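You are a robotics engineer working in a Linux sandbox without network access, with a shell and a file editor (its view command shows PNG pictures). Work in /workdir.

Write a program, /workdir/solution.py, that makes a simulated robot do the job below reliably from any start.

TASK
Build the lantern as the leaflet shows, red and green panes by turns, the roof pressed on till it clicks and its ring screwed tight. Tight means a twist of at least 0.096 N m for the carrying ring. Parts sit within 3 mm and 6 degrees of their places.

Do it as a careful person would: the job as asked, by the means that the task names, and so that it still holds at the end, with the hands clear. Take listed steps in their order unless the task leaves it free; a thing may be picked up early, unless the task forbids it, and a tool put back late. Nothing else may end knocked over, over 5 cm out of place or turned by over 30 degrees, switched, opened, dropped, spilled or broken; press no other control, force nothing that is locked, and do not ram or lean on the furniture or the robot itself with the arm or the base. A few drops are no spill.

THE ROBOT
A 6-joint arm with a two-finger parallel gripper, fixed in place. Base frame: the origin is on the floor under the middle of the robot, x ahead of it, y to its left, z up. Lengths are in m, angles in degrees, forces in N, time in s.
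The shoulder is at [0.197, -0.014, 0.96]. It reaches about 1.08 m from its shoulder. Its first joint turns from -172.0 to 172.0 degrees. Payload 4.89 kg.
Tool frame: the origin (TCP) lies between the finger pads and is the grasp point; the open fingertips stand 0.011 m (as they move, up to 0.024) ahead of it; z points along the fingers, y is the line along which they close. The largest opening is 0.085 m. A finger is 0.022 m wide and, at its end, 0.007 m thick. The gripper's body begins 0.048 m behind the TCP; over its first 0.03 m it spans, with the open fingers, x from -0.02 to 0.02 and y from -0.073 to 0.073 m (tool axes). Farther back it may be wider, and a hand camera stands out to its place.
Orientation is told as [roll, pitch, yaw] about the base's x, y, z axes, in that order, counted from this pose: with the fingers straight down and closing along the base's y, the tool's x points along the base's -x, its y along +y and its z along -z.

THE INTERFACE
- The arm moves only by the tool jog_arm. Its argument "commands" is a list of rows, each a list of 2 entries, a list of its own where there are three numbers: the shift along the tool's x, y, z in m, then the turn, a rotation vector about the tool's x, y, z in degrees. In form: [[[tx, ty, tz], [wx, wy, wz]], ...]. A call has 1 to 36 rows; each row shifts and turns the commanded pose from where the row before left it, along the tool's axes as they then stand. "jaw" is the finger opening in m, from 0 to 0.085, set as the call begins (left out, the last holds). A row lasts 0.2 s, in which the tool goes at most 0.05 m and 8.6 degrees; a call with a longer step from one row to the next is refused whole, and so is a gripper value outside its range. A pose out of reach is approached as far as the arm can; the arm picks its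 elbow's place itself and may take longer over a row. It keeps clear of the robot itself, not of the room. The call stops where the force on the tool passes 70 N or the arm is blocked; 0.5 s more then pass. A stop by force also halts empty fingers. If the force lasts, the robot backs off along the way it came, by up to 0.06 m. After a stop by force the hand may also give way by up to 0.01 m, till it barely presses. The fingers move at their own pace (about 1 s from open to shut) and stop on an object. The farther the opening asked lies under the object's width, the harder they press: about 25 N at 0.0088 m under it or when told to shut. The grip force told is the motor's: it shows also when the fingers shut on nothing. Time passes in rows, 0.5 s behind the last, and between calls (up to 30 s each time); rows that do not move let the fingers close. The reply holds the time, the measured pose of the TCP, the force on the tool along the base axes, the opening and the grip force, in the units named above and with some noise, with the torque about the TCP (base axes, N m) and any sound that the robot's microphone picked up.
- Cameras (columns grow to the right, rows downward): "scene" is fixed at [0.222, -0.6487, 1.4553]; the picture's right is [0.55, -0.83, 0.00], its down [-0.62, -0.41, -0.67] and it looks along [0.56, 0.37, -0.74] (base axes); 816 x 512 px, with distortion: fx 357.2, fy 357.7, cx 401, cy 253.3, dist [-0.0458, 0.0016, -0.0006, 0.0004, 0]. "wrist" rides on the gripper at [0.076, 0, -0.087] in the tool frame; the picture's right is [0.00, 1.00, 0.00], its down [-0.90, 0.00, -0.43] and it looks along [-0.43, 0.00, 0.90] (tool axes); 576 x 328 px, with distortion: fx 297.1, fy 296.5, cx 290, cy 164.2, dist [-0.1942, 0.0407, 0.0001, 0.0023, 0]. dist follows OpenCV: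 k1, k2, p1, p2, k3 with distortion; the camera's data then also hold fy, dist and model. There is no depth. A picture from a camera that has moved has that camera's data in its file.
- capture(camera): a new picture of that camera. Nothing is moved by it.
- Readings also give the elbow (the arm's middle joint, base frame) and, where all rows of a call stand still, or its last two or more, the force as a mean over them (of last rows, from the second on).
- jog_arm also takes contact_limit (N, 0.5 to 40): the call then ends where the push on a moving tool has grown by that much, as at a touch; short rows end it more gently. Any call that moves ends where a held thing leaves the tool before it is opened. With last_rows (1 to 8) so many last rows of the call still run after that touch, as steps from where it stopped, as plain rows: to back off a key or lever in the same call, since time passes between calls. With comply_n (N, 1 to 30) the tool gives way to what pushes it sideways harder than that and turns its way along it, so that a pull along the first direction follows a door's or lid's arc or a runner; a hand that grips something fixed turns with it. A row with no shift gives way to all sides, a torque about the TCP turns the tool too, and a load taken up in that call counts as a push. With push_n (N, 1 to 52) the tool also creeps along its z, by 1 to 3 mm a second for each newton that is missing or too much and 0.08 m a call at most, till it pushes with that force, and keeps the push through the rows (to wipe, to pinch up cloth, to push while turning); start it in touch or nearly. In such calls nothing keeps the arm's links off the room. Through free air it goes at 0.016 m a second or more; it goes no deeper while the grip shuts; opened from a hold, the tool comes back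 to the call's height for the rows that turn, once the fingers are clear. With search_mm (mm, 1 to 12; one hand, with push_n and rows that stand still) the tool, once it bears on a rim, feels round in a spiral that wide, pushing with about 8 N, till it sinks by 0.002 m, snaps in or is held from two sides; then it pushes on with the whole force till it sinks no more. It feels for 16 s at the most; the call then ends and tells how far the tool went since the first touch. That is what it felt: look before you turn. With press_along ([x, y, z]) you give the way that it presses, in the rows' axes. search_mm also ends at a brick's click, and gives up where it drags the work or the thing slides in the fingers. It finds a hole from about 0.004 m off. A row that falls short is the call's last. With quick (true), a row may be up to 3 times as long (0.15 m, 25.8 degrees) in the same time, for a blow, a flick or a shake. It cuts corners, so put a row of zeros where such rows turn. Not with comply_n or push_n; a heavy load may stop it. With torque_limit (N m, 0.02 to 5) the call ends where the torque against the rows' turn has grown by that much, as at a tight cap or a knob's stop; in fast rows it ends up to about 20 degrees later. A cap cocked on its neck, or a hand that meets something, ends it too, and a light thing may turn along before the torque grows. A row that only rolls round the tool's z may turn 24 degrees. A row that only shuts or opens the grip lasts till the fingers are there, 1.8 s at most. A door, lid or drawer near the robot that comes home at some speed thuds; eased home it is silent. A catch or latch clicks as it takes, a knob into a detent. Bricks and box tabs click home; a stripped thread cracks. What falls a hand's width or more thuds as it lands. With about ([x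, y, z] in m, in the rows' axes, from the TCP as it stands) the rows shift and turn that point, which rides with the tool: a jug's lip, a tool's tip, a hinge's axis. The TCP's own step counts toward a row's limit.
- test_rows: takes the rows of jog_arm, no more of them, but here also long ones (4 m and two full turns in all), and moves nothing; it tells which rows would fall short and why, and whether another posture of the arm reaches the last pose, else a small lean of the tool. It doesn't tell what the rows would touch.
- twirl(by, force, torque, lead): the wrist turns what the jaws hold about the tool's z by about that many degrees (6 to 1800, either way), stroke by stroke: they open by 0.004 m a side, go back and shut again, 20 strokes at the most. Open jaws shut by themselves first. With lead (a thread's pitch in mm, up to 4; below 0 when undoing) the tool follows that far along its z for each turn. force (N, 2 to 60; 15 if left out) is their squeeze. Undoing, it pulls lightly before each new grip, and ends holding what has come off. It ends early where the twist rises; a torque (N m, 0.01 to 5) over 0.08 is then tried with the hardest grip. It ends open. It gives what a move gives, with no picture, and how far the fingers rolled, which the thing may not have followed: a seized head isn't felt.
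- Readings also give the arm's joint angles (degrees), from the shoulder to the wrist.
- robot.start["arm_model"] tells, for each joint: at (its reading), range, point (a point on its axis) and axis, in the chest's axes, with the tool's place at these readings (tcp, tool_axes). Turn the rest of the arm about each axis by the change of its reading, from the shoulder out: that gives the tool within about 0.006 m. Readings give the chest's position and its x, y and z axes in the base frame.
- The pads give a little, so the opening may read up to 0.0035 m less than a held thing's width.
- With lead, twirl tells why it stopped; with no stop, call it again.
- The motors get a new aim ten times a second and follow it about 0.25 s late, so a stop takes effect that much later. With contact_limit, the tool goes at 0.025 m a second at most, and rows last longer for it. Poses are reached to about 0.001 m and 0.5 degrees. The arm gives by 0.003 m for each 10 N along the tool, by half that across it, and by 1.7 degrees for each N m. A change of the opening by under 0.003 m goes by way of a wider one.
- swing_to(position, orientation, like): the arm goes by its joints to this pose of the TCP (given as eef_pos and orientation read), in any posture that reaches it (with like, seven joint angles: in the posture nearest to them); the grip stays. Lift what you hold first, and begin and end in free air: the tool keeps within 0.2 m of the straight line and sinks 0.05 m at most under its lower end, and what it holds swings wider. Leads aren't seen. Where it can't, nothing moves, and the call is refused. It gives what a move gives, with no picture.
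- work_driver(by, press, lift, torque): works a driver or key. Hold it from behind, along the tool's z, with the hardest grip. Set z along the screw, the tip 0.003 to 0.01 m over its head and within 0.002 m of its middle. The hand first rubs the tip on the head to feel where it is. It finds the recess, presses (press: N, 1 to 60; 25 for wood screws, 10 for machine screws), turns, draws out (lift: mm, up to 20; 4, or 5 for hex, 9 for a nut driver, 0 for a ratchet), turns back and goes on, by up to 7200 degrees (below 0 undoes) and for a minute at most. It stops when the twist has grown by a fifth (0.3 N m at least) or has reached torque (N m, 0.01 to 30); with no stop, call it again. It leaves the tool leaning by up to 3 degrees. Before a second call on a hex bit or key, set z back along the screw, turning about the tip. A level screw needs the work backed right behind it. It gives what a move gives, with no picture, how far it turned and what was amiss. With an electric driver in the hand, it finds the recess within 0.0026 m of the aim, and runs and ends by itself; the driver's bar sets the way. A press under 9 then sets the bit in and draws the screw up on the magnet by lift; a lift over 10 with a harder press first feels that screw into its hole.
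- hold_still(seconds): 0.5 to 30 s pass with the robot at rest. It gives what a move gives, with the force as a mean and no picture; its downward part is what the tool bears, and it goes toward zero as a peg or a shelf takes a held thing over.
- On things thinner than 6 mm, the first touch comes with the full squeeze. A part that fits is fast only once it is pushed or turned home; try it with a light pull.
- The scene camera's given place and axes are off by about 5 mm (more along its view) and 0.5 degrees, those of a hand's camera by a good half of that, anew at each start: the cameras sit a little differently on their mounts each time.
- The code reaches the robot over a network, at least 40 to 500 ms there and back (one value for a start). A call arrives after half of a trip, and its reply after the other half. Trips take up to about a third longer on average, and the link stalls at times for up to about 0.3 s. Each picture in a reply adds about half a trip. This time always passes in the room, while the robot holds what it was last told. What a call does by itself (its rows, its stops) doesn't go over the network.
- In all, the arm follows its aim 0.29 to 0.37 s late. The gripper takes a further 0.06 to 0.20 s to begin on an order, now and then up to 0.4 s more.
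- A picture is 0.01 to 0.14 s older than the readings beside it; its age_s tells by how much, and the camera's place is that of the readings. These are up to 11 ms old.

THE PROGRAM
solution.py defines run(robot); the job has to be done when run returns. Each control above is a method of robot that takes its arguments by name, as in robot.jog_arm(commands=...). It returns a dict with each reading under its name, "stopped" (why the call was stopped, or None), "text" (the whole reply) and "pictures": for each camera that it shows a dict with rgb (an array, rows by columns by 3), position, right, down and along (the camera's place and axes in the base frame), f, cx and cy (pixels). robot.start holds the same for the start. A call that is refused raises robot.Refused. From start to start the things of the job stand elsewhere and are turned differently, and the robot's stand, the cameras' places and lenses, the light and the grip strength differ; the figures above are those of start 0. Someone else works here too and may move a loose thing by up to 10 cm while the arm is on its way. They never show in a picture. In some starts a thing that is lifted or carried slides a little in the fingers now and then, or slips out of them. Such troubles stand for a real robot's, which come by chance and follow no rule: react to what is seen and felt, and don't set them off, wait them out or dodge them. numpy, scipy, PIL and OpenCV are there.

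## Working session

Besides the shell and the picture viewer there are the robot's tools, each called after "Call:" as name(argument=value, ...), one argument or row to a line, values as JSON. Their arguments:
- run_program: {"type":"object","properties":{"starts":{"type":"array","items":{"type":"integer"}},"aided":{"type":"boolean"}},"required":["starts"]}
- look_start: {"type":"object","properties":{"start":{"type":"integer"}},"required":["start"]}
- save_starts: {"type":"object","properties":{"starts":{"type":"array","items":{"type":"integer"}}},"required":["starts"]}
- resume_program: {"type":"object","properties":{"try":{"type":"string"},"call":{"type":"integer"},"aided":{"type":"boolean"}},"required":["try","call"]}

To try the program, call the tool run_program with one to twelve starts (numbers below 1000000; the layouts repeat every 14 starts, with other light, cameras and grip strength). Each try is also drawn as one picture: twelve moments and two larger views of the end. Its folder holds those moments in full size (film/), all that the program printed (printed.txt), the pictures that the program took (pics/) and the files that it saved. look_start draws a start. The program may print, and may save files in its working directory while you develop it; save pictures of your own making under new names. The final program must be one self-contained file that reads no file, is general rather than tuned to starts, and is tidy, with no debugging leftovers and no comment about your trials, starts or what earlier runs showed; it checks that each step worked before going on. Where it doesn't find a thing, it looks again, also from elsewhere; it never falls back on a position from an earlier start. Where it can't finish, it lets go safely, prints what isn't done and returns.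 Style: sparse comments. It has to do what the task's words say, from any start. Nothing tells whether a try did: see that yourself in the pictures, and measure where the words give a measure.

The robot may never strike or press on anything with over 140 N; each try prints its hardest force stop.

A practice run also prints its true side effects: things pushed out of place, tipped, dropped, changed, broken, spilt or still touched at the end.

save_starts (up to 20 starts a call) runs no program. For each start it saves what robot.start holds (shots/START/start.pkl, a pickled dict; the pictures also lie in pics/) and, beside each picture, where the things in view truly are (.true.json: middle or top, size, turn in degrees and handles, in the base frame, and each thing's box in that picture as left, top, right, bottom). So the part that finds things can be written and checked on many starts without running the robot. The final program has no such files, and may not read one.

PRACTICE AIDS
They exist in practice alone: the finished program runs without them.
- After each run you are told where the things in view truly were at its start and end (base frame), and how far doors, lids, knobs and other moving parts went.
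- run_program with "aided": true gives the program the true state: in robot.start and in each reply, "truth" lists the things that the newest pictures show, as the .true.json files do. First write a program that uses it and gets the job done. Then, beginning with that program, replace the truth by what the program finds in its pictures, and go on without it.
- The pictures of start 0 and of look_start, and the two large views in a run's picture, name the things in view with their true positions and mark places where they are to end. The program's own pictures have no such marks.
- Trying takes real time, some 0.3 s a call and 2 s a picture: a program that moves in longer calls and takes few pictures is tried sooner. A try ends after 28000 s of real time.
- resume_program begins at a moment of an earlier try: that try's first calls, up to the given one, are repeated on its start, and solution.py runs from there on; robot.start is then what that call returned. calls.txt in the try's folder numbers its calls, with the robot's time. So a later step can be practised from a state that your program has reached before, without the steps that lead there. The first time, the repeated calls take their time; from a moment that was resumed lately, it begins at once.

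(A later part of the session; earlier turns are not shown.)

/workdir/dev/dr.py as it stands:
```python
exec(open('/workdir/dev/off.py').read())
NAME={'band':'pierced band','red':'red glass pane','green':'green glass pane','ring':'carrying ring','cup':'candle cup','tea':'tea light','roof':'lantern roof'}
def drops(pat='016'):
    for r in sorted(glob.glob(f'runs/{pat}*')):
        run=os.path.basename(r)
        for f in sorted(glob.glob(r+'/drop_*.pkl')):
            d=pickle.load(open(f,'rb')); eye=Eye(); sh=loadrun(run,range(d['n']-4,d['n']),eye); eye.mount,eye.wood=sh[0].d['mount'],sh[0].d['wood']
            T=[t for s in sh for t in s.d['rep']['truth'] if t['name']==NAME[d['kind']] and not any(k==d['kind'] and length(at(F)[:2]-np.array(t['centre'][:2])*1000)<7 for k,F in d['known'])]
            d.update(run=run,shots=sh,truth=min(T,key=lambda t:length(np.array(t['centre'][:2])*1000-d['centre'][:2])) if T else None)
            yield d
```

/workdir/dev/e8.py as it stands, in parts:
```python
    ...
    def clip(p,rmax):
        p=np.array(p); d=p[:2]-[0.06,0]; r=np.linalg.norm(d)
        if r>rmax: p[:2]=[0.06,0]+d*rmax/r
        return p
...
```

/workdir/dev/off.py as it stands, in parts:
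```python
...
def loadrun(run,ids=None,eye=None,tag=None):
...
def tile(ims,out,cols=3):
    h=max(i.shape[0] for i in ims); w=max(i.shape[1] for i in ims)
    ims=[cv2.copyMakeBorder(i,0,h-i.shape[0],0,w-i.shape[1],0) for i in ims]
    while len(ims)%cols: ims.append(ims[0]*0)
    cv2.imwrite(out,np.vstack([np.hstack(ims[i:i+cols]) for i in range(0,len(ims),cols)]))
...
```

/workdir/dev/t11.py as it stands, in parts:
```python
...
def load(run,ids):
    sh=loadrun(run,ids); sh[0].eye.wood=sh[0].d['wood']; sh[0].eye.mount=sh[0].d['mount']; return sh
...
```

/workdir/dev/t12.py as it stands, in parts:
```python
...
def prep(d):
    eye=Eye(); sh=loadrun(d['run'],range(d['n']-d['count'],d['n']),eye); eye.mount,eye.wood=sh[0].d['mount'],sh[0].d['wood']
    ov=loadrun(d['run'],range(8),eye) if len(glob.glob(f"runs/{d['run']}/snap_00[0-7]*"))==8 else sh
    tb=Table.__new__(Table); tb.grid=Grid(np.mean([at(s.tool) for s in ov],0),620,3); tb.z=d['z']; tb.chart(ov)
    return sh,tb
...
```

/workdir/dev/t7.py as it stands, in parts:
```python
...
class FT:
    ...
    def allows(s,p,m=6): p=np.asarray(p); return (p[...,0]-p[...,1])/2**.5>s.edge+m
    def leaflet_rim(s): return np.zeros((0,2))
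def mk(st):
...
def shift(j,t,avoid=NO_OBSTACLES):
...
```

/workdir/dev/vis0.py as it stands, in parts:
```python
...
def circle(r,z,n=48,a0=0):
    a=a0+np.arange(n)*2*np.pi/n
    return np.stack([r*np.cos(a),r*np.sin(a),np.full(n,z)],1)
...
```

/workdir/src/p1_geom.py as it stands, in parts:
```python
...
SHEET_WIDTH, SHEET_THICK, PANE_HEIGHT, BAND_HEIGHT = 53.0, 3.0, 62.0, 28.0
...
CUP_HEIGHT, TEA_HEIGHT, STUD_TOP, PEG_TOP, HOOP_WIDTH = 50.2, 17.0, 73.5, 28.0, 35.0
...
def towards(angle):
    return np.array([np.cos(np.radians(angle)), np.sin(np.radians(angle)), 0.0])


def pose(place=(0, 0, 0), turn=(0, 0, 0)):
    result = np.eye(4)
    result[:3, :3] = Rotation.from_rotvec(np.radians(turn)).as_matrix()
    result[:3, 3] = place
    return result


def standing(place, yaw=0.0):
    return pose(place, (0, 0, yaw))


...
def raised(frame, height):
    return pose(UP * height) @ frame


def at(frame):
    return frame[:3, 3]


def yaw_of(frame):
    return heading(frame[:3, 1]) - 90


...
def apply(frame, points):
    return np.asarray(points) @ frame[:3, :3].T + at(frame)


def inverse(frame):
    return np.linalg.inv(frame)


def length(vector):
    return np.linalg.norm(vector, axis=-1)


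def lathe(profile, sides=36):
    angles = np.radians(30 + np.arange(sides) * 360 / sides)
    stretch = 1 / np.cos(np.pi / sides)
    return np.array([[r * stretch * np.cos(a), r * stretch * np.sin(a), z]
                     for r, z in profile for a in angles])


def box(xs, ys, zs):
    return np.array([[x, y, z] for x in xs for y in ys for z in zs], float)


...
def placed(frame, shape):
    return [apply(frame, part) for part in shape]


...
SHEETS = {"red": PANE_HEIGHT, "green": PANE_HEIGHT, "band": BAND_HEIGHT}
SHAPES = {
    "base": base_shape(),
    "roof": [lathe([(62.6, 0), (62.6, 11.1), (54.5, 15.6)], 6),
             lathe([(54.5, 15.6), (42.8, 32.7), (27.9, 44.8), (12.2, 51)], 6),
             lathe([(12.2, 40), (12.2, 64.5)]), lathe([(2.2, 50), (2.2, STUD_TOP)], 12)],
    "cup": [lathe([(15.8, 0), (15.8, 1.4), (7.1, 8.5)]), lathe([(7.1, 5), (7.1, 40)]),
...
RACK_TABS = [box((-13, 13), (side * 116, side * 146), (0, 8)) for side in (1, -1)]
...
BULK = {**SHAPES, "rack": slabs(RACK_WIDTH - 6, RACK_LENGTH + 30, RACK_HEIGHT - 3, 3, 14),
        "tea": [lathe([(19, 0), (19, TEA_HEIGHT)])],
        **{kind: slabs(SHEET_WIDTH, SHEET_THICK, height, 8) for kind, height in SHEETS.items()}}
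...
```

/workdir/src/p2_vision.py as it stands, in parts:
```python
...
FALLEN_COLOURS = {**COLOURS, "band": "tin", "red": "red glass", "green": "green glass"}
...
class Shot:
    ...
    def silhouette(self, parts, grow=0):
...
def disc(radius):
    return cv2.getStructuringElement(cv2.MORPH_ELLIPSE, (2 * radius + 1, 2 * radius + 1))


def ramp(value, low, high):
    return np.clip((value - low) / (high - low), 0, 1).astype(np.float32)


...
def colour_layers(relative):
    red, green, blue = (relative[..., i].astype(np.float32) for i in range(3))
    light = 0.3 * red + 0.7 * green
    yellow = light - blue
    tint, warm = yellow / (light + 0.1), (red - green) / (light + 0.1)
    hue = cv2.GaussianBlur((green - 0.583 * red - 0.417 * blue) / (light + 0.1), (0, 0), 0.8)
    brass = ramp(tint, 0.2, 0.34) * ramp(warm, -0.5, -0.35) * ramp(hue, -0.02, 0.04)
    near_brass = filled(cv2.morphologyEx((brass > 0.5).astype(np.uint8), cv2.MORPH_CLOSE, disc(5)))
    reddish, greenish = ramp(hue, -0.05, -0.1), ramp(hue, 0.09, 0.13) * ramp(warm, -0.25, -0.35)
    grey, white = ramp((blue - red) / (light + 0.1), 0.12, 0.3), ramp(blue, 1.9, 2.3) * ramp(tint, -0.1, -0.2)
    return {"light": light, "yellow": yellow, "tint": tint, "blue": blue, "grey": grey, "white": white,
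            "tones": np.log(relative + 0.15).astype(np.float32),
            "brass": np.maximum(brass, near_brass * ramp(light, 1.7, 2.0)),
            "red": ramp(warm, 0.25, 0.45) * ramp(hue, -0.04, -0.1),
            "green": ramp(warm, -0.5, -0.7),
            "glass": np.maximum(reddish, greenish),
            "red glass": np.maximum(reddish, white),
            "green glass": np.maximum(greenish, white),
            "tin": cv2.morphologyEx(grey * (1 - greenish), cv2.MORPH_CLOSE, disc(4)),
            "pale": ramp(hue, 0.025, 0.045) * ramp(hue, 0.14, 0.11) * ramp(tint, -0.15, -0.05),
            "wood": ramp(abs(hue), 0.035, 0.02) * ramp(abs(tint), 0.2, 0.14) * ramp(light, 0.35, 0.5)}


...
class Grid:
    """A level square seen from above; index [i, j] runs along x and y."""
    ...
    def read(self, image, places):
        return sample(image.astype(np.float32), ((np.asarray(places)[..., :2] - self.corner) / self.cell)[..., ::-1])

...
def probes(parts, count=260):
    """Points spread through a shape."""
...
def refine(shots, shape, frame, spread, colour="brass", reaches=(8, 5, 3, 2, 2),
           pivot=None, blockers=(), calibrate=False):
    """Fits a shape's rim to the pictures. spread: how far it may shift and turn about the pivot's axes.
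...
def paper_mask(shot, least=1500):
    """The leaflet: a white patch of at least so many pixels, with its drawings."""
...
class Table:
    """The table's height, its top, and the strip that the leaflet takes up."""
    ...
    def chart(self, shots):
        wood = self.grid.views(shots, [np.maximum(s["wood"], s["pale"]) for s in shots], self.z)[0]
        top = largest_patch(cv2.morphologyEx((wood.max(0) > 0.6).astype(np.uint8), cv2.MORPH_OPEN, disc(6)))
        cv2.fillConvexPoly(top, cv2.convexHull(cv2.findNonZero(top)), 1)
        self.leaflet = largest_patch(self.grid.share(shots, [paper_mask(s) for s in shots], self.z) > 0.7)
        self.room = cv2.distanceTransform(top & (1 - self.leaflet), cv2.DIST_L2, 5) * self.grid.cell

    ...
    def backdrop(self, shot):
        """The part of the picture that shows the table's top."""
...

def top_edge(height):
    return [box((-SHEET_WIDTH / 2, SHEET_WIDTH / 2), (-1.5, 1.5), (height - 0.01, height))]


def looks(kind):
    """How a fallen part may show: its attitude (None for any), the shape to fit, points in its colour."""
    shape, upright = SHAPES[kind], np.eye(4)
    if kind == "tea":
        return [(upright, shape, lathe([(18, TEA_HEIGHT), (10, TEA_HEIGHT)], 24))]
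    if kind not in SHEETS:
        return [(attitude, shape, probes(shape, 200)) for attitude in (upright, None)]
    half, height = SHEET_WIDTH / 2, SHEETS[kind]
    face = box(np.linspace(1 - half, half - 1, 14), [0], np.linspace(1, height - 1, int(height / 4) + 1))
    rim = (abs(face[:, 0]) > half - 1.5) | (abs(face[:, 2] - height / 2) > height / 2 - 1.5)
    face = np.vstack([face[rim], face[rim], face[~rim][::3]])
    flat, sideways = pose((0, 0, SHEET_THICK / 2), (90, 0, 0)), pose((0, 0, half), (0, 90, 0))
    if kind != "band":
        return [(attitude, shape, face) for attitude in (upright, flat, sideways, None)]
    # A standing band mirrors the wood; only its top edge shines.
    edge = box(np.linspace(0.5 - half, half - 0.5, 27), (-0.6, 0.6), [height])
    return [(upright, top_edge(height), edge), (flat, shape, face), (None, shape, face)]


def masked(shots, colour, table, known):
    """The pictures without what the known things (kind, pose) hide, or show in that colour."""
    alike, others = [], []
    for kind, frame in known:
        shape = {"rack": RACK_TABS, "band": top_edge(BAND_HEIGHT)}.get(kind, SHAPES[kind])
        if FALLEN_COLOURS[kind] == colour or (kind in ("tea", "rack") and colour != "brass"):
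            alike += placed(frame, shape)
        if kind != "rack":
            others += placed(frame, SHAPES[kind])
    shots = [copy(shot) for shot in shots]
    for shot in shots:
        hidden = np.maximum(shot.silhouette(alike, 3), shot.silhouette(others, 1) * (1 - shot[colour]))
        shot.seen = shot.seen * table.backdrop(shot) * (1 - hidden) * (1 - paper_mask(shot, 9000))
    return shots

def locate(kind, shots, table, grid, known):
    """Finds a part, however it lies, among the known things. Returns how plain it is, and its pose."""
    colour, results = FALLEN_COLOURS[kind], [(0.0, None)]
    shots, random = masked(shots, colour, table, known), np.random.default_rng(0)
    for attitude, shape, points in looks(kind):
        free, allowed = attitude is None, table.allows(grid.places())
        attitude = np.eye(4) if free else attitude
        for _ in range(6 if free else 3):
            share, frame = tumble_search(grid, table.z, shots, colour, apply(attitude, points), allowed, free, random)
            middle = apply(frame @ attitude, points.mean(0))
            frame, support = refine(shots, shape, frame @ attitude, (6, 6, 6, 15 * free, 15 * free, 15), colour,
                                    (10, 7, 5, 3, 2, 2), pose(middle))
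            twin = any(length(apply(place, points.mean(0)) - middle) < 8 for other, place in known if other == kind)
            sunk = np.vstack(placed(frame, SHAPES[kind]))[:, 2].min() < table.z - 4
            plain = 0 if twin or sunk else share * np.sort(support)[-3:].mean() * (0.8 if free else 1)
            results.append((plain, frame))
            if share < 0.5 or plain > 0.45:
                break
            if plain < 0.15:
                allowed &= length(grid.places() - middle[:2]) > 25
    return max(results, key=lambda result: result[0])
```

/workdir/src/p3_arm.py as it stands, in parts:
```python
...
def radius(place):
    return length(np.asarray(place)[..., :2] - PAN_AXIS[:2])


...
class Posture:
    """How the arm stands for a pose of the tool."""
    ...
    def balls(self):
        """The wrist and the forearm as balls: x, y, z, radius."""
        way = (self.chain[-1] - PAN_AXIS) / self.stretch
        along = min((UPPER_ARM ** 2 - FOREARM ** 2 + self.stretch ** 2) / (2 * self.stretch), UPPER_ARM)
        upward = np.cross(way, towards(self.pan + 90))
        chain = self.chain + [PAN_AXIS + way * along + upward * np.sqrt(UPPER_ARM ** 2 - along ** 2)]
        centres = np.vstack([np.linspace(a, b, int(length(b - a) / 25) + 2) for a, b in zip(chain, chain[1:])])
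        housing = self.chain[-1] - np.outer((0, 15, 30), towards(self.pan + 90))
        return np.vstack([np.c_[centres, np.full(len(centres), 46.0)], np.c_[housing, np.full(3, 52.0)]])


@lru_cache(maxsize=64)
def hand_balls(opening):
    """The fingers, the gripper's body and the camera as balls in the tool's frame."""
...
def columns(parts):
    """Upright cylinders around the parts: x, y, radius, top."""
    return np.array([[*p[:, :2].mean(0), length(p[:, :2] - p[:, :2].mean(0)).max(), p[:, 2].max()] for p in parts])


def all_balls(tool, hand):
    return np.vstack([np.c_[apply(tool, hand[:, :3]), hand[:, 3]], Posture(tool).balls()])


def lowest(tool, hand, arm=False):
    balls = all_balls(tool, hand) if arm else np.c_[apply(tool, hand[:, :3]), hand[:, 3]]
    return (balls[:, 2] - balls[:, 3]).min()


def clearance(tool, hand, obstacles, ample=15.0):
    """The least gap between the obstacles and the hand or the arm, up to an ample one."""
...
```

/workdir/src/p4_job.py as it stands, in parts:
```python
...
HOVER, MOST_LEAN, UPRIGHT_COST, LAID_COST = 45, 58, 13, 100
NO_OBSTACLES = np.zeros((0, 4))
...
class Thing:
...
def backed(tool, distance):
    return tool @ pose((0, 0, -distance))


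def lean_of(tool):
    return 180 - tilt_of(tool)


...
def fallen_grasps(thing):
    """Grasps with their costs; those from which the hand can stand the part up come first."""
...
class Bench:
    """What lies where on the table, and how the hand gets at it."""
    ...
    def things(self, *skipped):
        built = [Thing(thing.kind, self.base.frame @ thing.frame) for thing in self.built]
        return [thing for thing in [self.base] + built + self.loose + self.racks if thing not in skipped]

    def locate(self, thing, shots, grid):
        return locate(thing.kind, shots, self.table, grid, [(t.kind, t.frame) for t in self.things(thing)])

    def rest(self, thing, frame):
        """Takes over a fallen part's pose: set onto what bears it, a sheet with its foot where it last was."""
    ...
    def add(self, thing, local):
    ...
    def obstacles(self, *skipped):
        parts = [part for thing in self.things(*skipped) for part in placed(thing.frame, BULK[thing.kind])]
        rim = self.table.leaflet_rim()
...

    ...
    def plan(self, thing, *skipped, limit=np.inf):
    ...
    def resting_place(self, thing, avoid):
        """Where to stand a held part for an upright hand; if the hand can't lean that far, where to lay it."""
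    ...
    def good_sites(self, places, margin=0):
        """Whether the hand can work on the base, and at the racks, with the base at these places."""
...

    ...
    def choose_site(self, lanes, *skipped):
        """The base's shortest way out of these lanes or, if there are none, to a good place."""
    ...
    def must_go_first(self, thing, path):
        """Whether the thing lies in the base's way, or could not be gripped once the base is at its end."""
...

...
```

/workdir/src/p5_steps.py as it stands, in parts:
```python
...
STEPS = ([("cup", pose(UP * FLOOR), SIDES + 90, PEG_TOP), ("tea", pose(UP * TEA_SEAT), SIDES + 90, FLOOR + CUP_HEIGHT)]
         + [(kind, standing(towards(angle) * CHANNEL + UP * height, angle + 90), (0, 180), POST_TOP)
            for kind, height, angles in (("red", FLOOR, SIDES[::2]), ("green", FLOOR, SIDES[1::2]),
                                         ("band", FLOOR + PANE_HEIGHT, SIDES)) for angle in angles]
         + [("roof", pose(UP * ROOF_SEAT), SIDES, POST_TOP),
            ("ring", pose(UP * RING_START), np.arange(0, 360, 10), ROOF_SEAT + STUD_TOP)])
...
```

```bash
cd /workdir && python3 - <<'E'
p='src/p2_vision.py'; s=open(p).read()
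s=s.replace('''    grey, white = ramp((blue - red) / (light + 0.1), 0.12, 0.3), ramp(blue, 1.9, 2.3) * ramp(tint, -0.1, -0.2)
''','''    grey, white = ramp((blue - red) / (light + 0.1), 0.12, 0.3), ramp(blue, 1.9, 2.3) * ramp(tint, -0.1, -0.2)
    # A band's face may mirror the wood; then only its holes tell it from the grain.
    corners = cv2.cornerMinEigenVal(cv2.GaussianBlur(np.log(light + 0.3), (0, 0), 0.7), 7, ksize=3)
    pierced = ramp(np.sqrt(abs(corners) / np.percentile(corners, 35)), 3, 5)
''')
s=s.replace('''"tin": cv2.morphologyEx(grey * (1 - greenish), cv2.MORPH_CLOSE, disc(4)),''','''"tin": cv2.morphologyEx(np.maximum(grey * (1 - greenish), pierced), cv2.MORPH_CLOSE, disc(4)),''')
old=s[s.index("def top_edge"):s.index("def locate")]
new='''def looks(kind):
    """How a fallen part may show: its attitude (None for any) and points in its colour."""
    upright = np.eye(4)
    if kind == "tea":
        return [(upright, lathe([(18, TEA_HEIGHT), (10, TEA_HEIGHT)], 24))]
    if kind not in SHEETS:
        return [(attitude, probes(SHAPES[kind], 200)) for attitude in (upright, None)]
    half, height = SHEET_WIDTH / 2, SHEETS[kind]
    face = box(np.linspace(1 - half, half - 1, 14), [0], np.linspace(1, height - 1, int(height / 4) + 1))
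    rim = (abs(face[:, 0]) > half - 1.5) | (abs(face[:, 2] - height / 2) > height / 2 - 1.5)
    face = np.vstack([face[rim], face[rim], face[~rim][::3]])
    flat, sideways = pose((0, 0, SHEET_THICK / 2), (90, 0, 0)), pose((0, 0, half), (0, 90, 0))
    return [(attitude, face) for attitude in (upright, flat, sideways, None)]


def masked(shots, colour, table, known):
    """The pictures without what the known things (kind, pose) hide, or show in that colour."""
    alike, others = [], []
    for kind, frame in known:
        if FALLEN_COLOURS.get(kind) == colour or (kind in ("tea", "rack") and colour != "brass"):
            alike += placed(frame, RACK_TABS if kind == "rack" else SHAPES[kind])
        if kind != "rack":
            others += placed(frame, SHAPES[kind])
    shots, blur = [copy(shot) for shot in shots], 4 * (colour == "tin")
    for shot in shots:
        covered = shot.silhouette(others, 1 + blur) * (1 - shot["grey" if colour == "tin" else colour])
        hidden = np.maximum(shot.silhouette(alike, 3 + blur), covered)
        shot.seen = cv2.erode(shot.seen, disc(blur)) * table.backdrop(shot) * (1 - hidden) * (1 - paper_mask(shot, 9000))
    return shots


'''
s=s.replace(old,new)
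s=s.replace("for attitude, shape, points in looks(kind):","for attitude, points in looks(kind):")
s=s.replace("frame, support = refine(shots, shape, frame @ attitude, (6, 6, 6, 15 * free, 15 * free, 15), colour,\n                                    (10, 7, 5, 3, 2, 2), pose(middle))","frame, support = refine(shots, SHAPES[kind], frame @ attitude, (6, 6, 6, 15 * free, 15 * free, 15),\n                                    colour, (10, 7, 5, 3, 2, 2), pose(middle))")
open(p,'w').write(s)
E
grep -n "FALLEN_COLOURS" src/*.py | head; python3 dev/t12.py band; python3 -c "
import json
for t in json.load(open('/workdir/shots/11/pics/000_scene.true.json'))['things']:
    if 'leaf' in t['name']: print(t)"
```

```text
src/p2_vision.py:6:FALLEN_COLOURS = {**COLOURS, "band": "tin", "red": "red glass", "green": "green glass"}
src/p2_vision.py:427:        if FALLEN_COLOURS.get(kind) == colour or (kind in ("tea", "rack") and colour != "brass"):
src/p2_vision.py:441:    colour, results = FALLEN_COLOURS[kind], [(0.0, None)]
017s2:80/4 band => 0.46 tilt 0 0 [-0.4 -0.2  7.9] 3s
017s2:88/8 band => 0.77 tilt 0 0 [-1.3  1.1  4.1] 9s
017s2:92/4 band => 0.52 tilt 0 0 [ 0.1 -0.3  0.6] 3s
024s39:57/4 band => 0.78 tilt 0 0 [ 0.  -0.2  1.5] 3s
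024s39:65/8 band => 0.75 tilt 0 0 [-0.2 -0.3  2.3] 19s
024s39:69/4 band => 0.10 tilt 90 0 [ 220.9 -456.5   90.9] 5s
024s39:77/8 band => 0.44 tilt 90 0 [230.6 327.4   4.9] 23s
024s39:81/4 band => 0.36 tilt 0 0 [518.3  77.1   2.7] 5s
016s18:18/4 band => 0.79 tilt 0 0 [-0.2  0.1  0.9] 3s
016s18:23/4 band => 0.82 tilt 0 0 [-0.5 -0.3  1. ] 2s
016s18:53/4 band => 0.56 tilt 0 0 [-0.3  0.2  1.2] 4s
016s22:18/4 band => 0.69 tilt 0 0 [-0.2  0.1  0.9] 3s
016s22:23/4 band => 0.74 tilt 0 0 [-0.  -0.2  0.7] 3s
016s22:53/4 band => 0.73 tilt 90 90 [-1.3  0.5  1.6] 4s
016s27:18/4 band => 0.68 tilt 0 0 [-0.1  0.1  0.5] 3s
016s27:23/4 band => 0.81 tilt 0 0 [0.1 0.8 0.7] 3s
016s27:53/4 band => 0.72 tilt 0 0 [0.5 0.5 0.7] 3s
016s28:18/4 band => 0.76 tilt 90 90 [-0.8  0.1  0.4] 4s
016s28:23/4 band => 0.83 tilt 0 0 [-0.1 -0.1  0.7] 4s
016s28:53/4 band => 0.72 tilt 90 90 [-1.1 -0.   1.4] 4s
```

View /workdir/v/a.png

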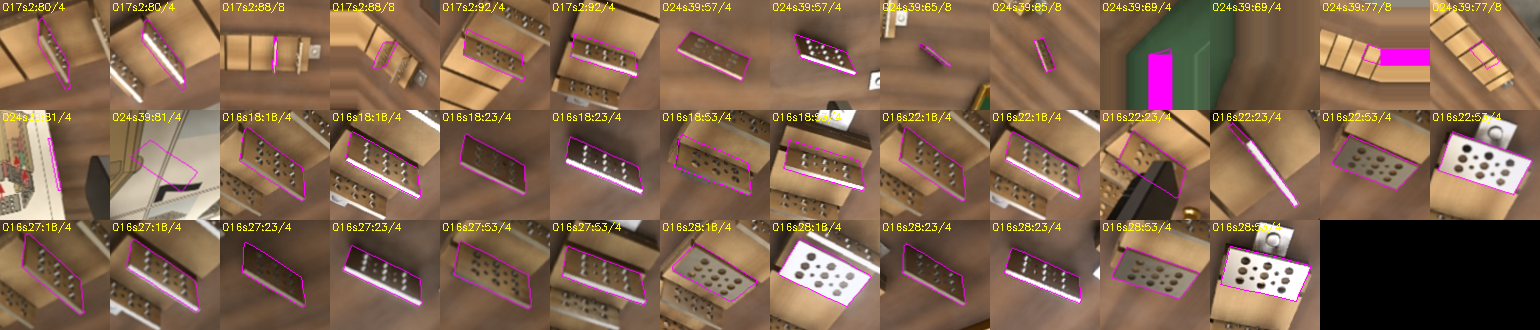

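```bash
cd /workdir && cat > dev/t13.py <<'E'
exec(open('/workdir/dev/off.py').read())
ims=[]
for run in sorted(glob.glob('runs/024*'))+sorted(glob.glob('runs/017*'))[:0]:
    run=run[5:]; ov=loadrun(run,range(8)); al=loadrun(run,range(8,13),ov[0].eye); ov[0].eye.mount=loadrun(run,[14])[0].d['mount']
    tb=Table.__new__(Table); tb.grid=Grid(np.mean([at(s.tool) for s in ov],0),620,3); tb.z=740; tb.chart(ov)
    L=[t for s in ov for t in s.d['rep']['truth'] if 'leaf' in t['name']]
    rim=tb.leaflet_rim(); obs=np.c_[rim,np.tile((8,1020),(len(rim),1))]
    J=[l.split() for l in open(f'runs/{run}/joints.txt')]
    T=[s.tool for s in loadrun(run,None,ov[0].eye)[8:]]
    print(run,{k:L[0][k] for k in('centre','size','yaw')} if L else None,'least clearance',np.round(sorted(clearance(t,hand_balls(85),obs,60) for t in T)[:3]))
    im=np.dstack([tb.leaflet*255,np.clip(tb.room*4,0,160),tb.leaflet*0]).astype(np.uint8)
    if L:
        c=np.array(L[0]['centre'])*1000; sz=np.array(L[0]['size'])*1000
        P=apply(standing(c,L[0]['yaw']),box((-sz[0]/2,sz[0]/2),(-sz[1]/2,sz[1]/2),[0]))[[0,1,3,2],:2]
        cv2.polylines(im,[((P-tb.grid.corner)/3)[:,::-1].astype(np.int32)],True,(0,0,255),1)
    ims.append(cv2.resize(im,None,fx=.75,fy=.75))
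tile(ims,'v/a.png',5)
E
python3 dev/t13.py
```

```text
024_start29 None least clearance [60 60 60]
024_start30 None least clearance [60 60 60]
024_start31 None least clearance [60 60 60]
024_start33 None least clearance [60 60 60]
024_start34 None least clearance [42. 60. 60.]
024_start35 None least clearance [60 60 60]
024_start37 None least clearance [-39.  18.  22.]
024_start39 None least clearance [-51. -42. -39.]
024_start40 None least clearance [60 60 60]
024_start41 None least clearance [60 60 60]
```

View /workdir/v/a.png

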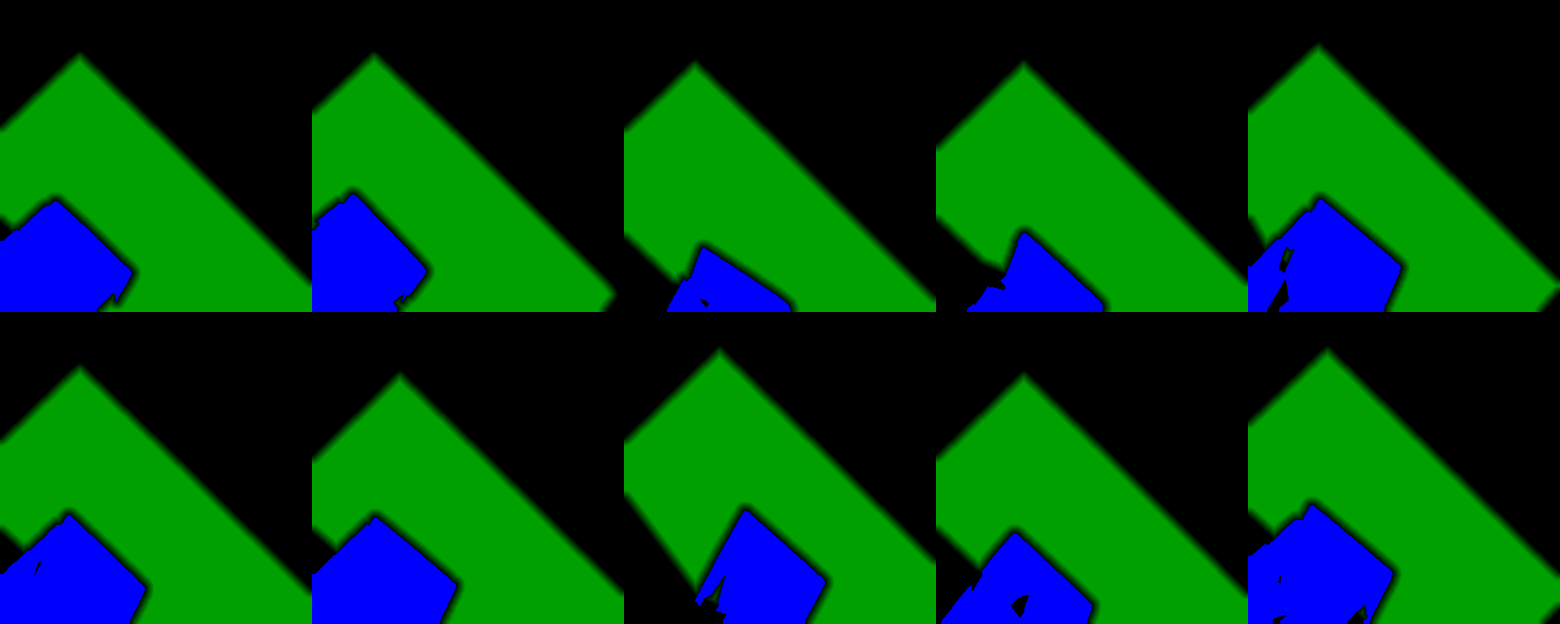

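```bash
cd /workdir && sed -n '/#47 /,/#58 /p' runs/024_start37/joints.txt | cut -c1-170; cat > dev/t14.py <<'E'
exec(open('/workdir/dev/t12.py').read().split("if __name__")[0])
def bench(run,n):
    d=pickle.load(open(f'runs/{run}/loc_{n:03d}.pkl','rb')); d['run']=run; sh,tb=prep(d)
    b=Bench(); b.table=tb
    for k,F in d['known']:
        t=Thing(k,F)
        if k=='base': b.base=t
        elif k=='rack': b.racks.append(t)
        else: b.loose.append(t)
    sc,F=locate(d['kind'],sh,tb,Grid(d['centre'],140,2.5),d['known']); t=Thing(d['kind'],pose(d['centre'].tolist()+[740])); b.loose.append(t); b.rest(t,F)
    return b,t,sh
def draw(b,tools=(),name='v/a.png'):
    im=np.full((700,900,3),255,np.uint8); P=lambda p:(int(450-(p[1]+330)),int(700-(p[0]-450)))
    for x,y,r,top in b.obstacles(): cv2.circle(im,P((x,y)),int(r),(0,int(min(255,(top-740)*2)),0),1)
    for T in tools:
        for x,y,z,r in all_balls(T,hand_balls(60)): cv2.circle(im,P((x,y)),int(r),(255,0,0) if z-r<860 else (255,200,200),1)
    cv2.imwrite(name,im)
if __name__=='__main__':
    b,t,sh=bench('024_start37',19); g=b.plan(t); print(g.tool.round(2),g.opening,Posture(g.tool).chain,Posture(g.tool).roll)
    for o in b.things(t):
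        c=clearance(g.tool,hand_balls(g.opening),columns(placed(o.frame,BULK[o.kind])),80)
        if c<80: print(o.kind,o.place,c)
    rim=b.table.leaflet_rim(); print('leaflet',clearance(g.tool,hand_balls(g.opening),np.c_[rim,np.tile((8,1020),(len(rim),1))],80),'lowest',lowest(g.tool,hand_balls(60),True))
    b2,t2,_=bench('024_start37',25); draw(b2,[g.tool])
E
python3 dev/t14.py
```

```text
[[   0.16   -0.98    0.14  881.12]
 [  -0.75   -0.22   -0.63 -333.57]
 [   0.64   -0.     -0.77  772.61]
 [   0.      0.      0.      1.  ]] 61.6 [array([ 859.77, -239.54,  887.52]), array([ 846.68, -181.87,  957.99]), array([ 763.62, -147.34,  914.31]), array([ 712.18, -271.08,  914.31])] -132.5035285067044
base [ 747.22 -218.35  739.65] 12.655787487389262
tea [ 908.5  -246.02  739.65] 36.2980176090471
leaflet 80 lowest 750.2536014820412
```

View /workdir/v/a.png

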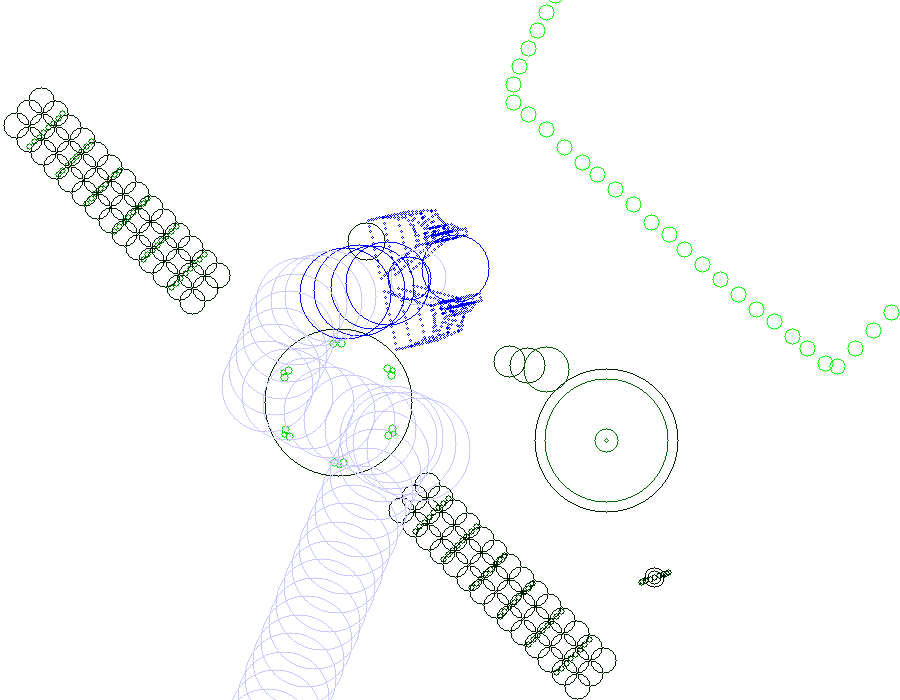

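```bash
cd /workdir && grep -E " #(4[89]|5[0-9]) " runs/024_start37/joints.txt | cut -c1-150; grep -h "leant on" runs/*/log.txt runs/*/printed.txt | cut -c1-200 | head; python3 - <<'E'
import pickle
d=pickle.load(open('/workdir/shots/0/start.pkl','rb'))
print(d['arm_model'])
E
```

```text
103.6 #48 <875.8 -304.8 806.1 y-257.7 t40.0> [-20.8, 60.5, 0.0, 63.6, 148.9, 122.4, -130.3] w62.2 F[0.5, -0.5, -0.5] T[-0.03, 0.0, -0.02] 
104.9 #49 <877.4 -319.5 790.6 y-257.7 t40.0> [-21.7, 62.5, 0.0, 62.2, 150.0, 122.0, -131.3] w62.2 F[0.2, 1.2, 0.5] T[-0.02, -0.03, -0.01] 
106.3 #50 <878.0 -319.0 789.4 y-257.7 t40.0> [-21.7, 62.7, 0.0, 62.0, 150.0, 122.0, -131.3] w62.2 F[0.4, 0.6, 0.1] T[0.01, -0.01, -0.03] 
107.6 #51 <878.0 -319.1 789.5 y-257.7 t40.0> [-21.7, 62.7, 0.0, 62.0, 150.0, 122.0, -131.3] w62.2 F[-0.1, -0.3, -0.1] T[0.02, 0.0, 0.0] 
109.0 #52 <878.7 -319.9 789.5 y-257.7 t40.0> [-21.7, 62.8, 0.0, 61.8, 149.9, 122.0, -131.3] w62.2 F[-0.4, 0.0, 0.5] T[0.01, 0.01, 0.0] 
111.5 #53 <882.0 -332.8 772.9 y-257.7 t40.0> [-22.5, 65.1, 0.0, 59.8, 150.7, 121.7, -132.1] w62.2 F[-0.1, -0.8, -0.3] T[0.02, 0.02, 0.01] 
112.9 #54 <881.3 -333.0 773.1 y-257.6 t40.0> [-22.5, 65.0, 0.0, 60.0, 150.8, 121.6, -132.2] w62.2 F[-0.3, -0.4, -1.0] T[0.0, -0.04, -0.02]  the arm le
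115.0 #55 <881.2 -333.1 773.2 y-257.7 t40.0> [-22.5, 65.0, 0.0, 60.0, 150.9, 121.6, -132.2] w43.8 F[0.1, 0.15, 0.14] T[0.02, 0.0, 0.04] 
116.8 #56 <880.7 -333.6 792.5 y-257.6 t39.9> [-22.6, 63.2, 0.0, 60.3, 149.4, 121.6, -132.2] w43.8 F[0.5, 0.5, -0.5] T[0.0, 0.01, 0.01] 
124.6 #57 <782.8 -363.3 819.1 y3.8 t39.3> [-44.6, 47.6, 0.0, 89.7, 165.9, 61.8, -41.1] w43.8 F[-0.5, 0.6, -0.4] T[-0.02, 0.04, -0.03] 
126.0 #58 <781.7 -363.7 817.0 y3.8 t39.3> [-44.6, 47.8, 0.0, 89.8, 166.1, 61.7, -41.2] w43.8 F[0.1, -0.2, -0.7] T[-0.03, -0.02, -0.01] 
129.2 #59 <781.8 -364.5 796.0 y3.8 t39.4> [-44.7, 49.9, 0.0, 89.6, 168.2, 61.7, -41.2] w43.8 F[0.2, 0.2, 0.2] T[0.01, -0.03, 0.01] stopped in row 12: 
  70.8 #35    **  {'the forearm leant on something, up to 29 N': ''} <1115.8 -121.2 797.3 y-181.4 t45.4> w62.4
  71.8 #36    **  {'the forearm leant on something, up to 38 N': '', 'hardest press of base, trunk or arm so far': '38 N'} <1115.1 -123.1 795.7 y-181.3 t45.2> w62.4
  72.9 #37    **  {'the forearm leant on something, up to 41 N': '', 'hardest press of base, trunk or arm so far': '40 N'} <1114.9 -122.1 796.4 y-181.7 t45.7> w62.4
  74.0 #38    **  {'the forearm leant on something, up to 48 N': '', 'hardest press of base, trunk or arm so far': '48 N'} <1114.5 -121.2 794.9 y-181.7 t45.3> w62.4
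  75.0 #39    ** stopped in row 1: the arm was blocked (forearm on something outside) {'the forearm leant on something, up to 55 N': '', 'hardest press of base, trunk or arm so far': '51 N', 'stops so
  76.5 #40   **  {'the forearm leant on something, up to 12 N': '', 'hardest press of base, trunk or arm so far': '51 N', 'stops so far': 1} <1115.9 -122.5 811.1 y-181.6 t44.9> w44.5
 112.9 #54     **  the arm leant on something {'the forearm leant on something, up to 4 N': ''} <881.3 -333.0 773.1 y-257.6 t40.0> w62.2
{'at': [-95.63, -12.8, 0.0, 111.22, 98.54, 90.01, -95.63], 'range': [[-170.0, 170.0], [-95.0, 112.0], [0.0, 0.0], [2.0, 164.0], [-66.0, 273.0], [-170.0, 170.0], [-175.0, 175.0]], 'point': [[0.06, 0.0, 0.0], [0.1973, -0.0135, 0.0], [0.1973, -0.0135, 0.0], [0.0762, 0.093, 0.4144], [0.0382, -0.2929, 0.357], [0.1646, -0.3054, 0.357], [0.1547, -0.4051, 0.2573]], 'axis': [[0.0, 0.0, 1.0], [0.9952, -0.098, 0.0], [0.0, 0.0, 0.0], [0.9952, -0.098, 0.0], [-0.9952, 0.098, 0.0], [0.098, 0.9952, -0.0021], [-0.0004, -0.002, -1.0]], 'slides': [False, False, False, False, False, False, False], 'tcp': [0.1547, -0.4054, 0.1152], 'tool_axes': [[-1.0, -0.0001, 0.0004], [-0.0001, 1.0, -0.002], [-0.0004, -0.002, -1.0]]}
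```

```bash
cd /workdir && cat > dev/t15.py <<'E'
exec(open('/workdir/dev/t14.py').read().split("if __name__")[0])
b,t,sh=bench('024_start37',25); print(t.frame.round(2))
obs=b.obstacles(t); n=0
for cost,g in fallen_grasps(t):
    T=g.tool; h=hand_balls(g.opening)
    ok=all(Posture(x).possible for x in (T,raised(T,20),backed(T,HOVER)))
    if n%7==0: print('%.0f'%cost,at(T),'lean %.0f yaw %.0f'%(lean_of(T),yaw_of(T)),g.opening,ok,'%.1f %.1f low %.1f'%(clearance(T,h,obs),clearance(T,hand_balls(g.width),obs),lowest(T,h,True)))
    n+=1
    if n>150: break
print(len(fallen_grasps(t)))
E
python3 dev/t15.py
```

```text
Traceback (most recent call last):
  File "/workdir/dev/t15.py", line 1, in <module>
    exec(open('/workdir/dev/t14.py').read().split("if __name__")[0])
    ~~~~^^^^^^^^^^^^^^^^^^^^^^^^^^^^^^^^^^^^^^^^^^^^^^^^^^^^^^^^^^^^
  File "<string>", line 1
    exec(open('/workdir/dev/t12.py').read().split("
                                                  ^
SyntaxError: unterminated string literal (detected at line 1)
```

```bash
cd /workdir && sed -i 's/split("if __name__")\[0\]/rsplit("if __name"+"__",1)[0]/' dev/t14.py dev/t15.py && python3 dev/t15.py
```

```text
[[  -0.16    0.97   -0.19  788.68]
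 [  -0.16   -0.22   -0.96 -385.84]
 [  -0.97   -0.12    0.19  755.19]
 [   0.      0.      0.      1.  ]]
52 [ 778.41 -437.44  773.  ] lean 40 yaw -102 61.6 False -15.0 -17.9 low 750.3
55 [ 776.91 -437.19  772.85] lean 41 yaw 81 61.6 True -23.6 -23.6 low 744.4
57 [ 779.4  -436.84  773.55] lean 36 yaw -103 61.6 False -10.4 -11.9 low 746.9
58 [ 776.19 -437.12  772.64] lean 43 yaw 82 61.6 True -27.9 -26.8 low 740.9
58 [ 780.94 -437.32  773.11] lean 39 yaw -105 61.6 False -5.7 -6.7 low 739.9
59 [ 780.54 -438.05  772.52] lean 44 yaw 75 61.6 False -18.6 -18.6 low 739.5
60 [ 774.63 -436.3   774.42] lean 44 yaw -95 61.6 True -33.2 -31.5 low 737.0
61 [ 777.66 -437.29  772.98] lean 40 yaw 79 53.6 True -20.3 -20.1 low 747.0
62 [ 779.66 -436.02  774.09] lean 31 yaw -103 61.6 False -9.4 -9.8 low 747.4
62 [ 778.09 -438.83  771.57] lean 50 yaw 78 61.6 False -21.3 -22.2 low 735.3
63 [ 776.91 -437.19  772.85] lean 41 yaw -99 53.6 True -24.2 -23.6 low 743.8
63 [ 780.13 -438.71  771.88] lean 48 yaw 75 61.6 False -20.1 -20.1 low 739.2
64 [ 782.1  -436.86  773.72] lean 38 yaw -107 61.6 False -8.8 -8.8 low 737.7
64 [ 774.46 -435.42  774.6 ] lean 40 yaw 85 61.6 True -30.4 -28.9 low 737.1
64 [ 774.85 -437.13  774.08] lean 48 yaw -95 61.6 True -36.2 -34.4 low 736.8
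65 [ 773.98 -436.38  775.67] lean 47 yaw 86 61.6 True -38.1 -35.5 low 736.0
65 [ 776.93 -436.38  773.46] lean 36 yaw -99 53.6 True -21.3 -20.6 low 744.1
66 [ 780.19 -437.07  773.38] lean 37 yaw 76 53.6 False -15.8 -15.8 low 742.7
66 [ 776.13 -436.3   773.23] lean 38 yaw -98 53.6 True -24.6 -24.3 low 741.0
67 [ 778.   -434.75  774.6 ] lean 25 yaw 79 61.6 True -13.1 -13.7 low 749.6
67 [ 782.79 -438.27  776.09] lean 49 yaw -110 61.6 False -40.8 -40.8 low 735.6
67 [ 781.64 -437.61  773.53] lean 42 yaw 73 53.6 False -15.0 -15.0 low 737.9
1536
```

```bash
cd /workdir && python3 - <<'E'
p='src/p3_arm.py'; s=open(p).read()
old=s[s.index("        centres = np.vstack([np.linspace(a, b, int(length(b - a) / 25)"):s.index("@lru_cache")]
new='''        centres = np.vstack([np.linspace(a, b, int(length(b - a) / 25) + 2) for a, b in zip(chain, chain[1:])])
        housing = self.chain[-1] - np.outer((0, 20), towards(self.pan + 90))
        return np.vstack([np.c_[centres, np.full(len(centres), 48.0)], np.c_[housing, np.full(2, 66.0)]])


'''
s=s.replace(old,new); open(p,'w').write(s)
E
cat > dev/t16.py <<'E'
# Monte Carlo: can the planner get a fallen part back?
exec(open('/workdir/dev/t7.py').read().rsplit("if __name"+"__",1)[0])
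from multiprocessing import Pool
from collections import Counter
ATT={'cup':[('side',pose((0,0,15.5),(79.5,0,0)))],'ring':[('side',pose((0,0,10),(103,0,0))),('side2',pose((0,0,10),(0,82,0))),('up',np.eye(4))],
     'red':[('flat',pose((0,0,1.5),(90,0,0)))]*2+[('up',np.eye(4))],'band':[('flat',pose((0,0,1.5),(90,0,0))),('up',np.eye(4))],'tea':[('up',np.eye(4))],'roof':[('up',np.eye(4))]}
ATT['green']=ATT['red']
def state(st):
    j=mk(st); j.loose.append(Thing('ring',standing([*(min((t.place for t in j.loose if t.kind=='roof'),key=length)[:2]+(-137,-48)),740],20)))
    for a in range(10):
        lanes=j.lanes()
        if j.good_sites(j.base.place) and not len(lanes): break
        small=[t for t in j.loose if t.kind in('cup','tea','ring') and j.plan(t)]; p=j.choose_site(lanes,*small)
        first=[t for t in small if j.must_go_first(t,p)]
        if first: shift(j,min(first,key=lambda t:radius(t.place)),np.vstack([lanes,np.c_[p,np.tile((85,0),(16,1))]])); continue
        j.base.frame=standing([*p[-1],740],yaw_of(j.base.frame))
    return j
def trial(a):
    st,seed=a; r=np.random.default_rng(seed*100+st); j=state(st); out=[]
    for k,local,*_ in STEPS:
        t=min((t for t in j.loose if t.kind==k),key=lambda t:radius(t.place)); home,rack=t.frame,t.rack
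        if r.random()<(1 if k in('cup','ring') else .35):
            obs=j.obstacles(t)
            for n in range(60):
                name,A=ATT[k][r.integers(len(ATT[k]))]; u=r.random()**2
                F=standing(np.r_[(at(home)*(1-u)+j.base.place*u)[:2]+r.normal(size=2)*22,740],r.uniform(0,360))@A
                F=pose(np.r_[-(np.vstack(placed(F,SHAPES[k])).mean(0)-at(F))[:2],0])@F
                for lift in (0,16):
                    G=raised(F,lift); P=apply(G,probes(BULK[k],300)); d=length(P[:,None,:2]-obs[:,:2])-obs[:,2]+1.5
                    free=not((d<0)&(P[:,2:]<obs[:,3])).any() and j.table.allows(P[:,:2],0).all()
                    if free and (lift==0 or (name=='flat' and any((abs(apply(inverse(q.frame),P.mean(0))[:2])<(26,115)).all() for q in j.racks))): break
                    free=False
                if free: break
            else: continue
            t.frame,t.rack=G,None; res='ok'
            for n in range(4):
                g=j.plan(t)
                if g is None: res='base' if j.plan(t,j.base) else 'other' if any(j.plan(t,o) for o in j.loose if o is not t and o.kind not in SHEETS) else 'NONE'; break
                if t.upright and lean_of(g.tool)<2: break
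                t.hold=inverse(g.tool)@t.frame; t.width=g.width; s=j.resting_place(t,NO_OBSTACLES)
                if s is None: res='NOREST'; break
                t.frame=s
            else: res='LOOP'
            out.append((k if k!='green' else 'red',name+'+rack'*(lift>0),res,n))
            if res not in('ok','base','other'): pickle.dump((st,k,G,[(o.kind,o.frame) for o in j.things(t)]),open(f'/tmp/mc_{st}_{seed}_{len(out)}.pkl','wb'))
        t.frame,t.rack=home,rack; j.add(t,local)
    return out
if __name__=='__main__':
    os.system('rm -f /tmp/mc_*')
    with Pool(2) as p: R=[x for o in p.map(trial,[(st,s) for s in range(int(sys.argv[1])) for st in range(14)],1) for x in o]
    for key in sorted({x[:2] for x in R}): print(key,dict(Counter(x[2]+(str(x[3]) if x[2]=='ok' else '') for x in R if x[:2]==key)))
E
python3 dev/t7.py | tail -14; time python3 dev/t16.py 3
```

```text
0  | 0.2
1  | cup:l12,384 tea:l21,412 red:l6,slot 1.0
2  tea:l0,130 drag 177 l12 | cup:l3,366 red:l6,slot 0.5
3  park 91 l33 cup:l48,496 drag 140 l0 | tea:l6,175 red:l6,slot red:l15,slot 3.8
4  drag 33 l0 | 0.3
5  drag 64 l0 | tea:l3,210 red:l6,slot red:l18,slot 0.4
6  | cup:l12,301 tea:l3,360 0.3
7  | tea:l21,322 red:l6,slot 0.6
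8  | 0.2
9  | cup:l6,127 red:l6,slot red:l18,slot 0.3
10  drag 30 l0 | 0.5
11  | tea:l15,408 0.3
12  | red:l6,slot red:l18,slot 0.2
13  | tea:l9,285 0.3
('band', 'flat') {'ok1': 10, 'ok2': 10}
('band', 'flat+rack') {'ok2': 12, 'ok1': 21}
('band', 'up') {'ok0': 26, 'ok1': 7, 'NONE': 9, 'base': 1}
('cup', 'side') {'ok1': 25, 'NONE': 2, 'ok2': 15}
('red', 'flat') {'ok2': 17, 'NONE': 2, 'ok1': 1}
('red', 'flat+rack') {'ok1': 18, 'NOREST': 1, 'ok2': 32, 'NONE': 3}
('red', 'up') {'ok0': 13, 'base': 2, 'NONE': 2, 'ok1': 4}
('ring', 'side') {'NONE': 8}
('ring', 'side2') {'ok2': 14, 'NONE': 1}
('ring', 'up') {'ok0': 16, 'NONE': 2, 'ok1': 1}
('roof', 'up') {'ok0': 14}
('tea', 'up') {'ok0': 13, 'ok1': 3}
real	1m33.205s
user	3m0.030s
sys	0m0.935s
```

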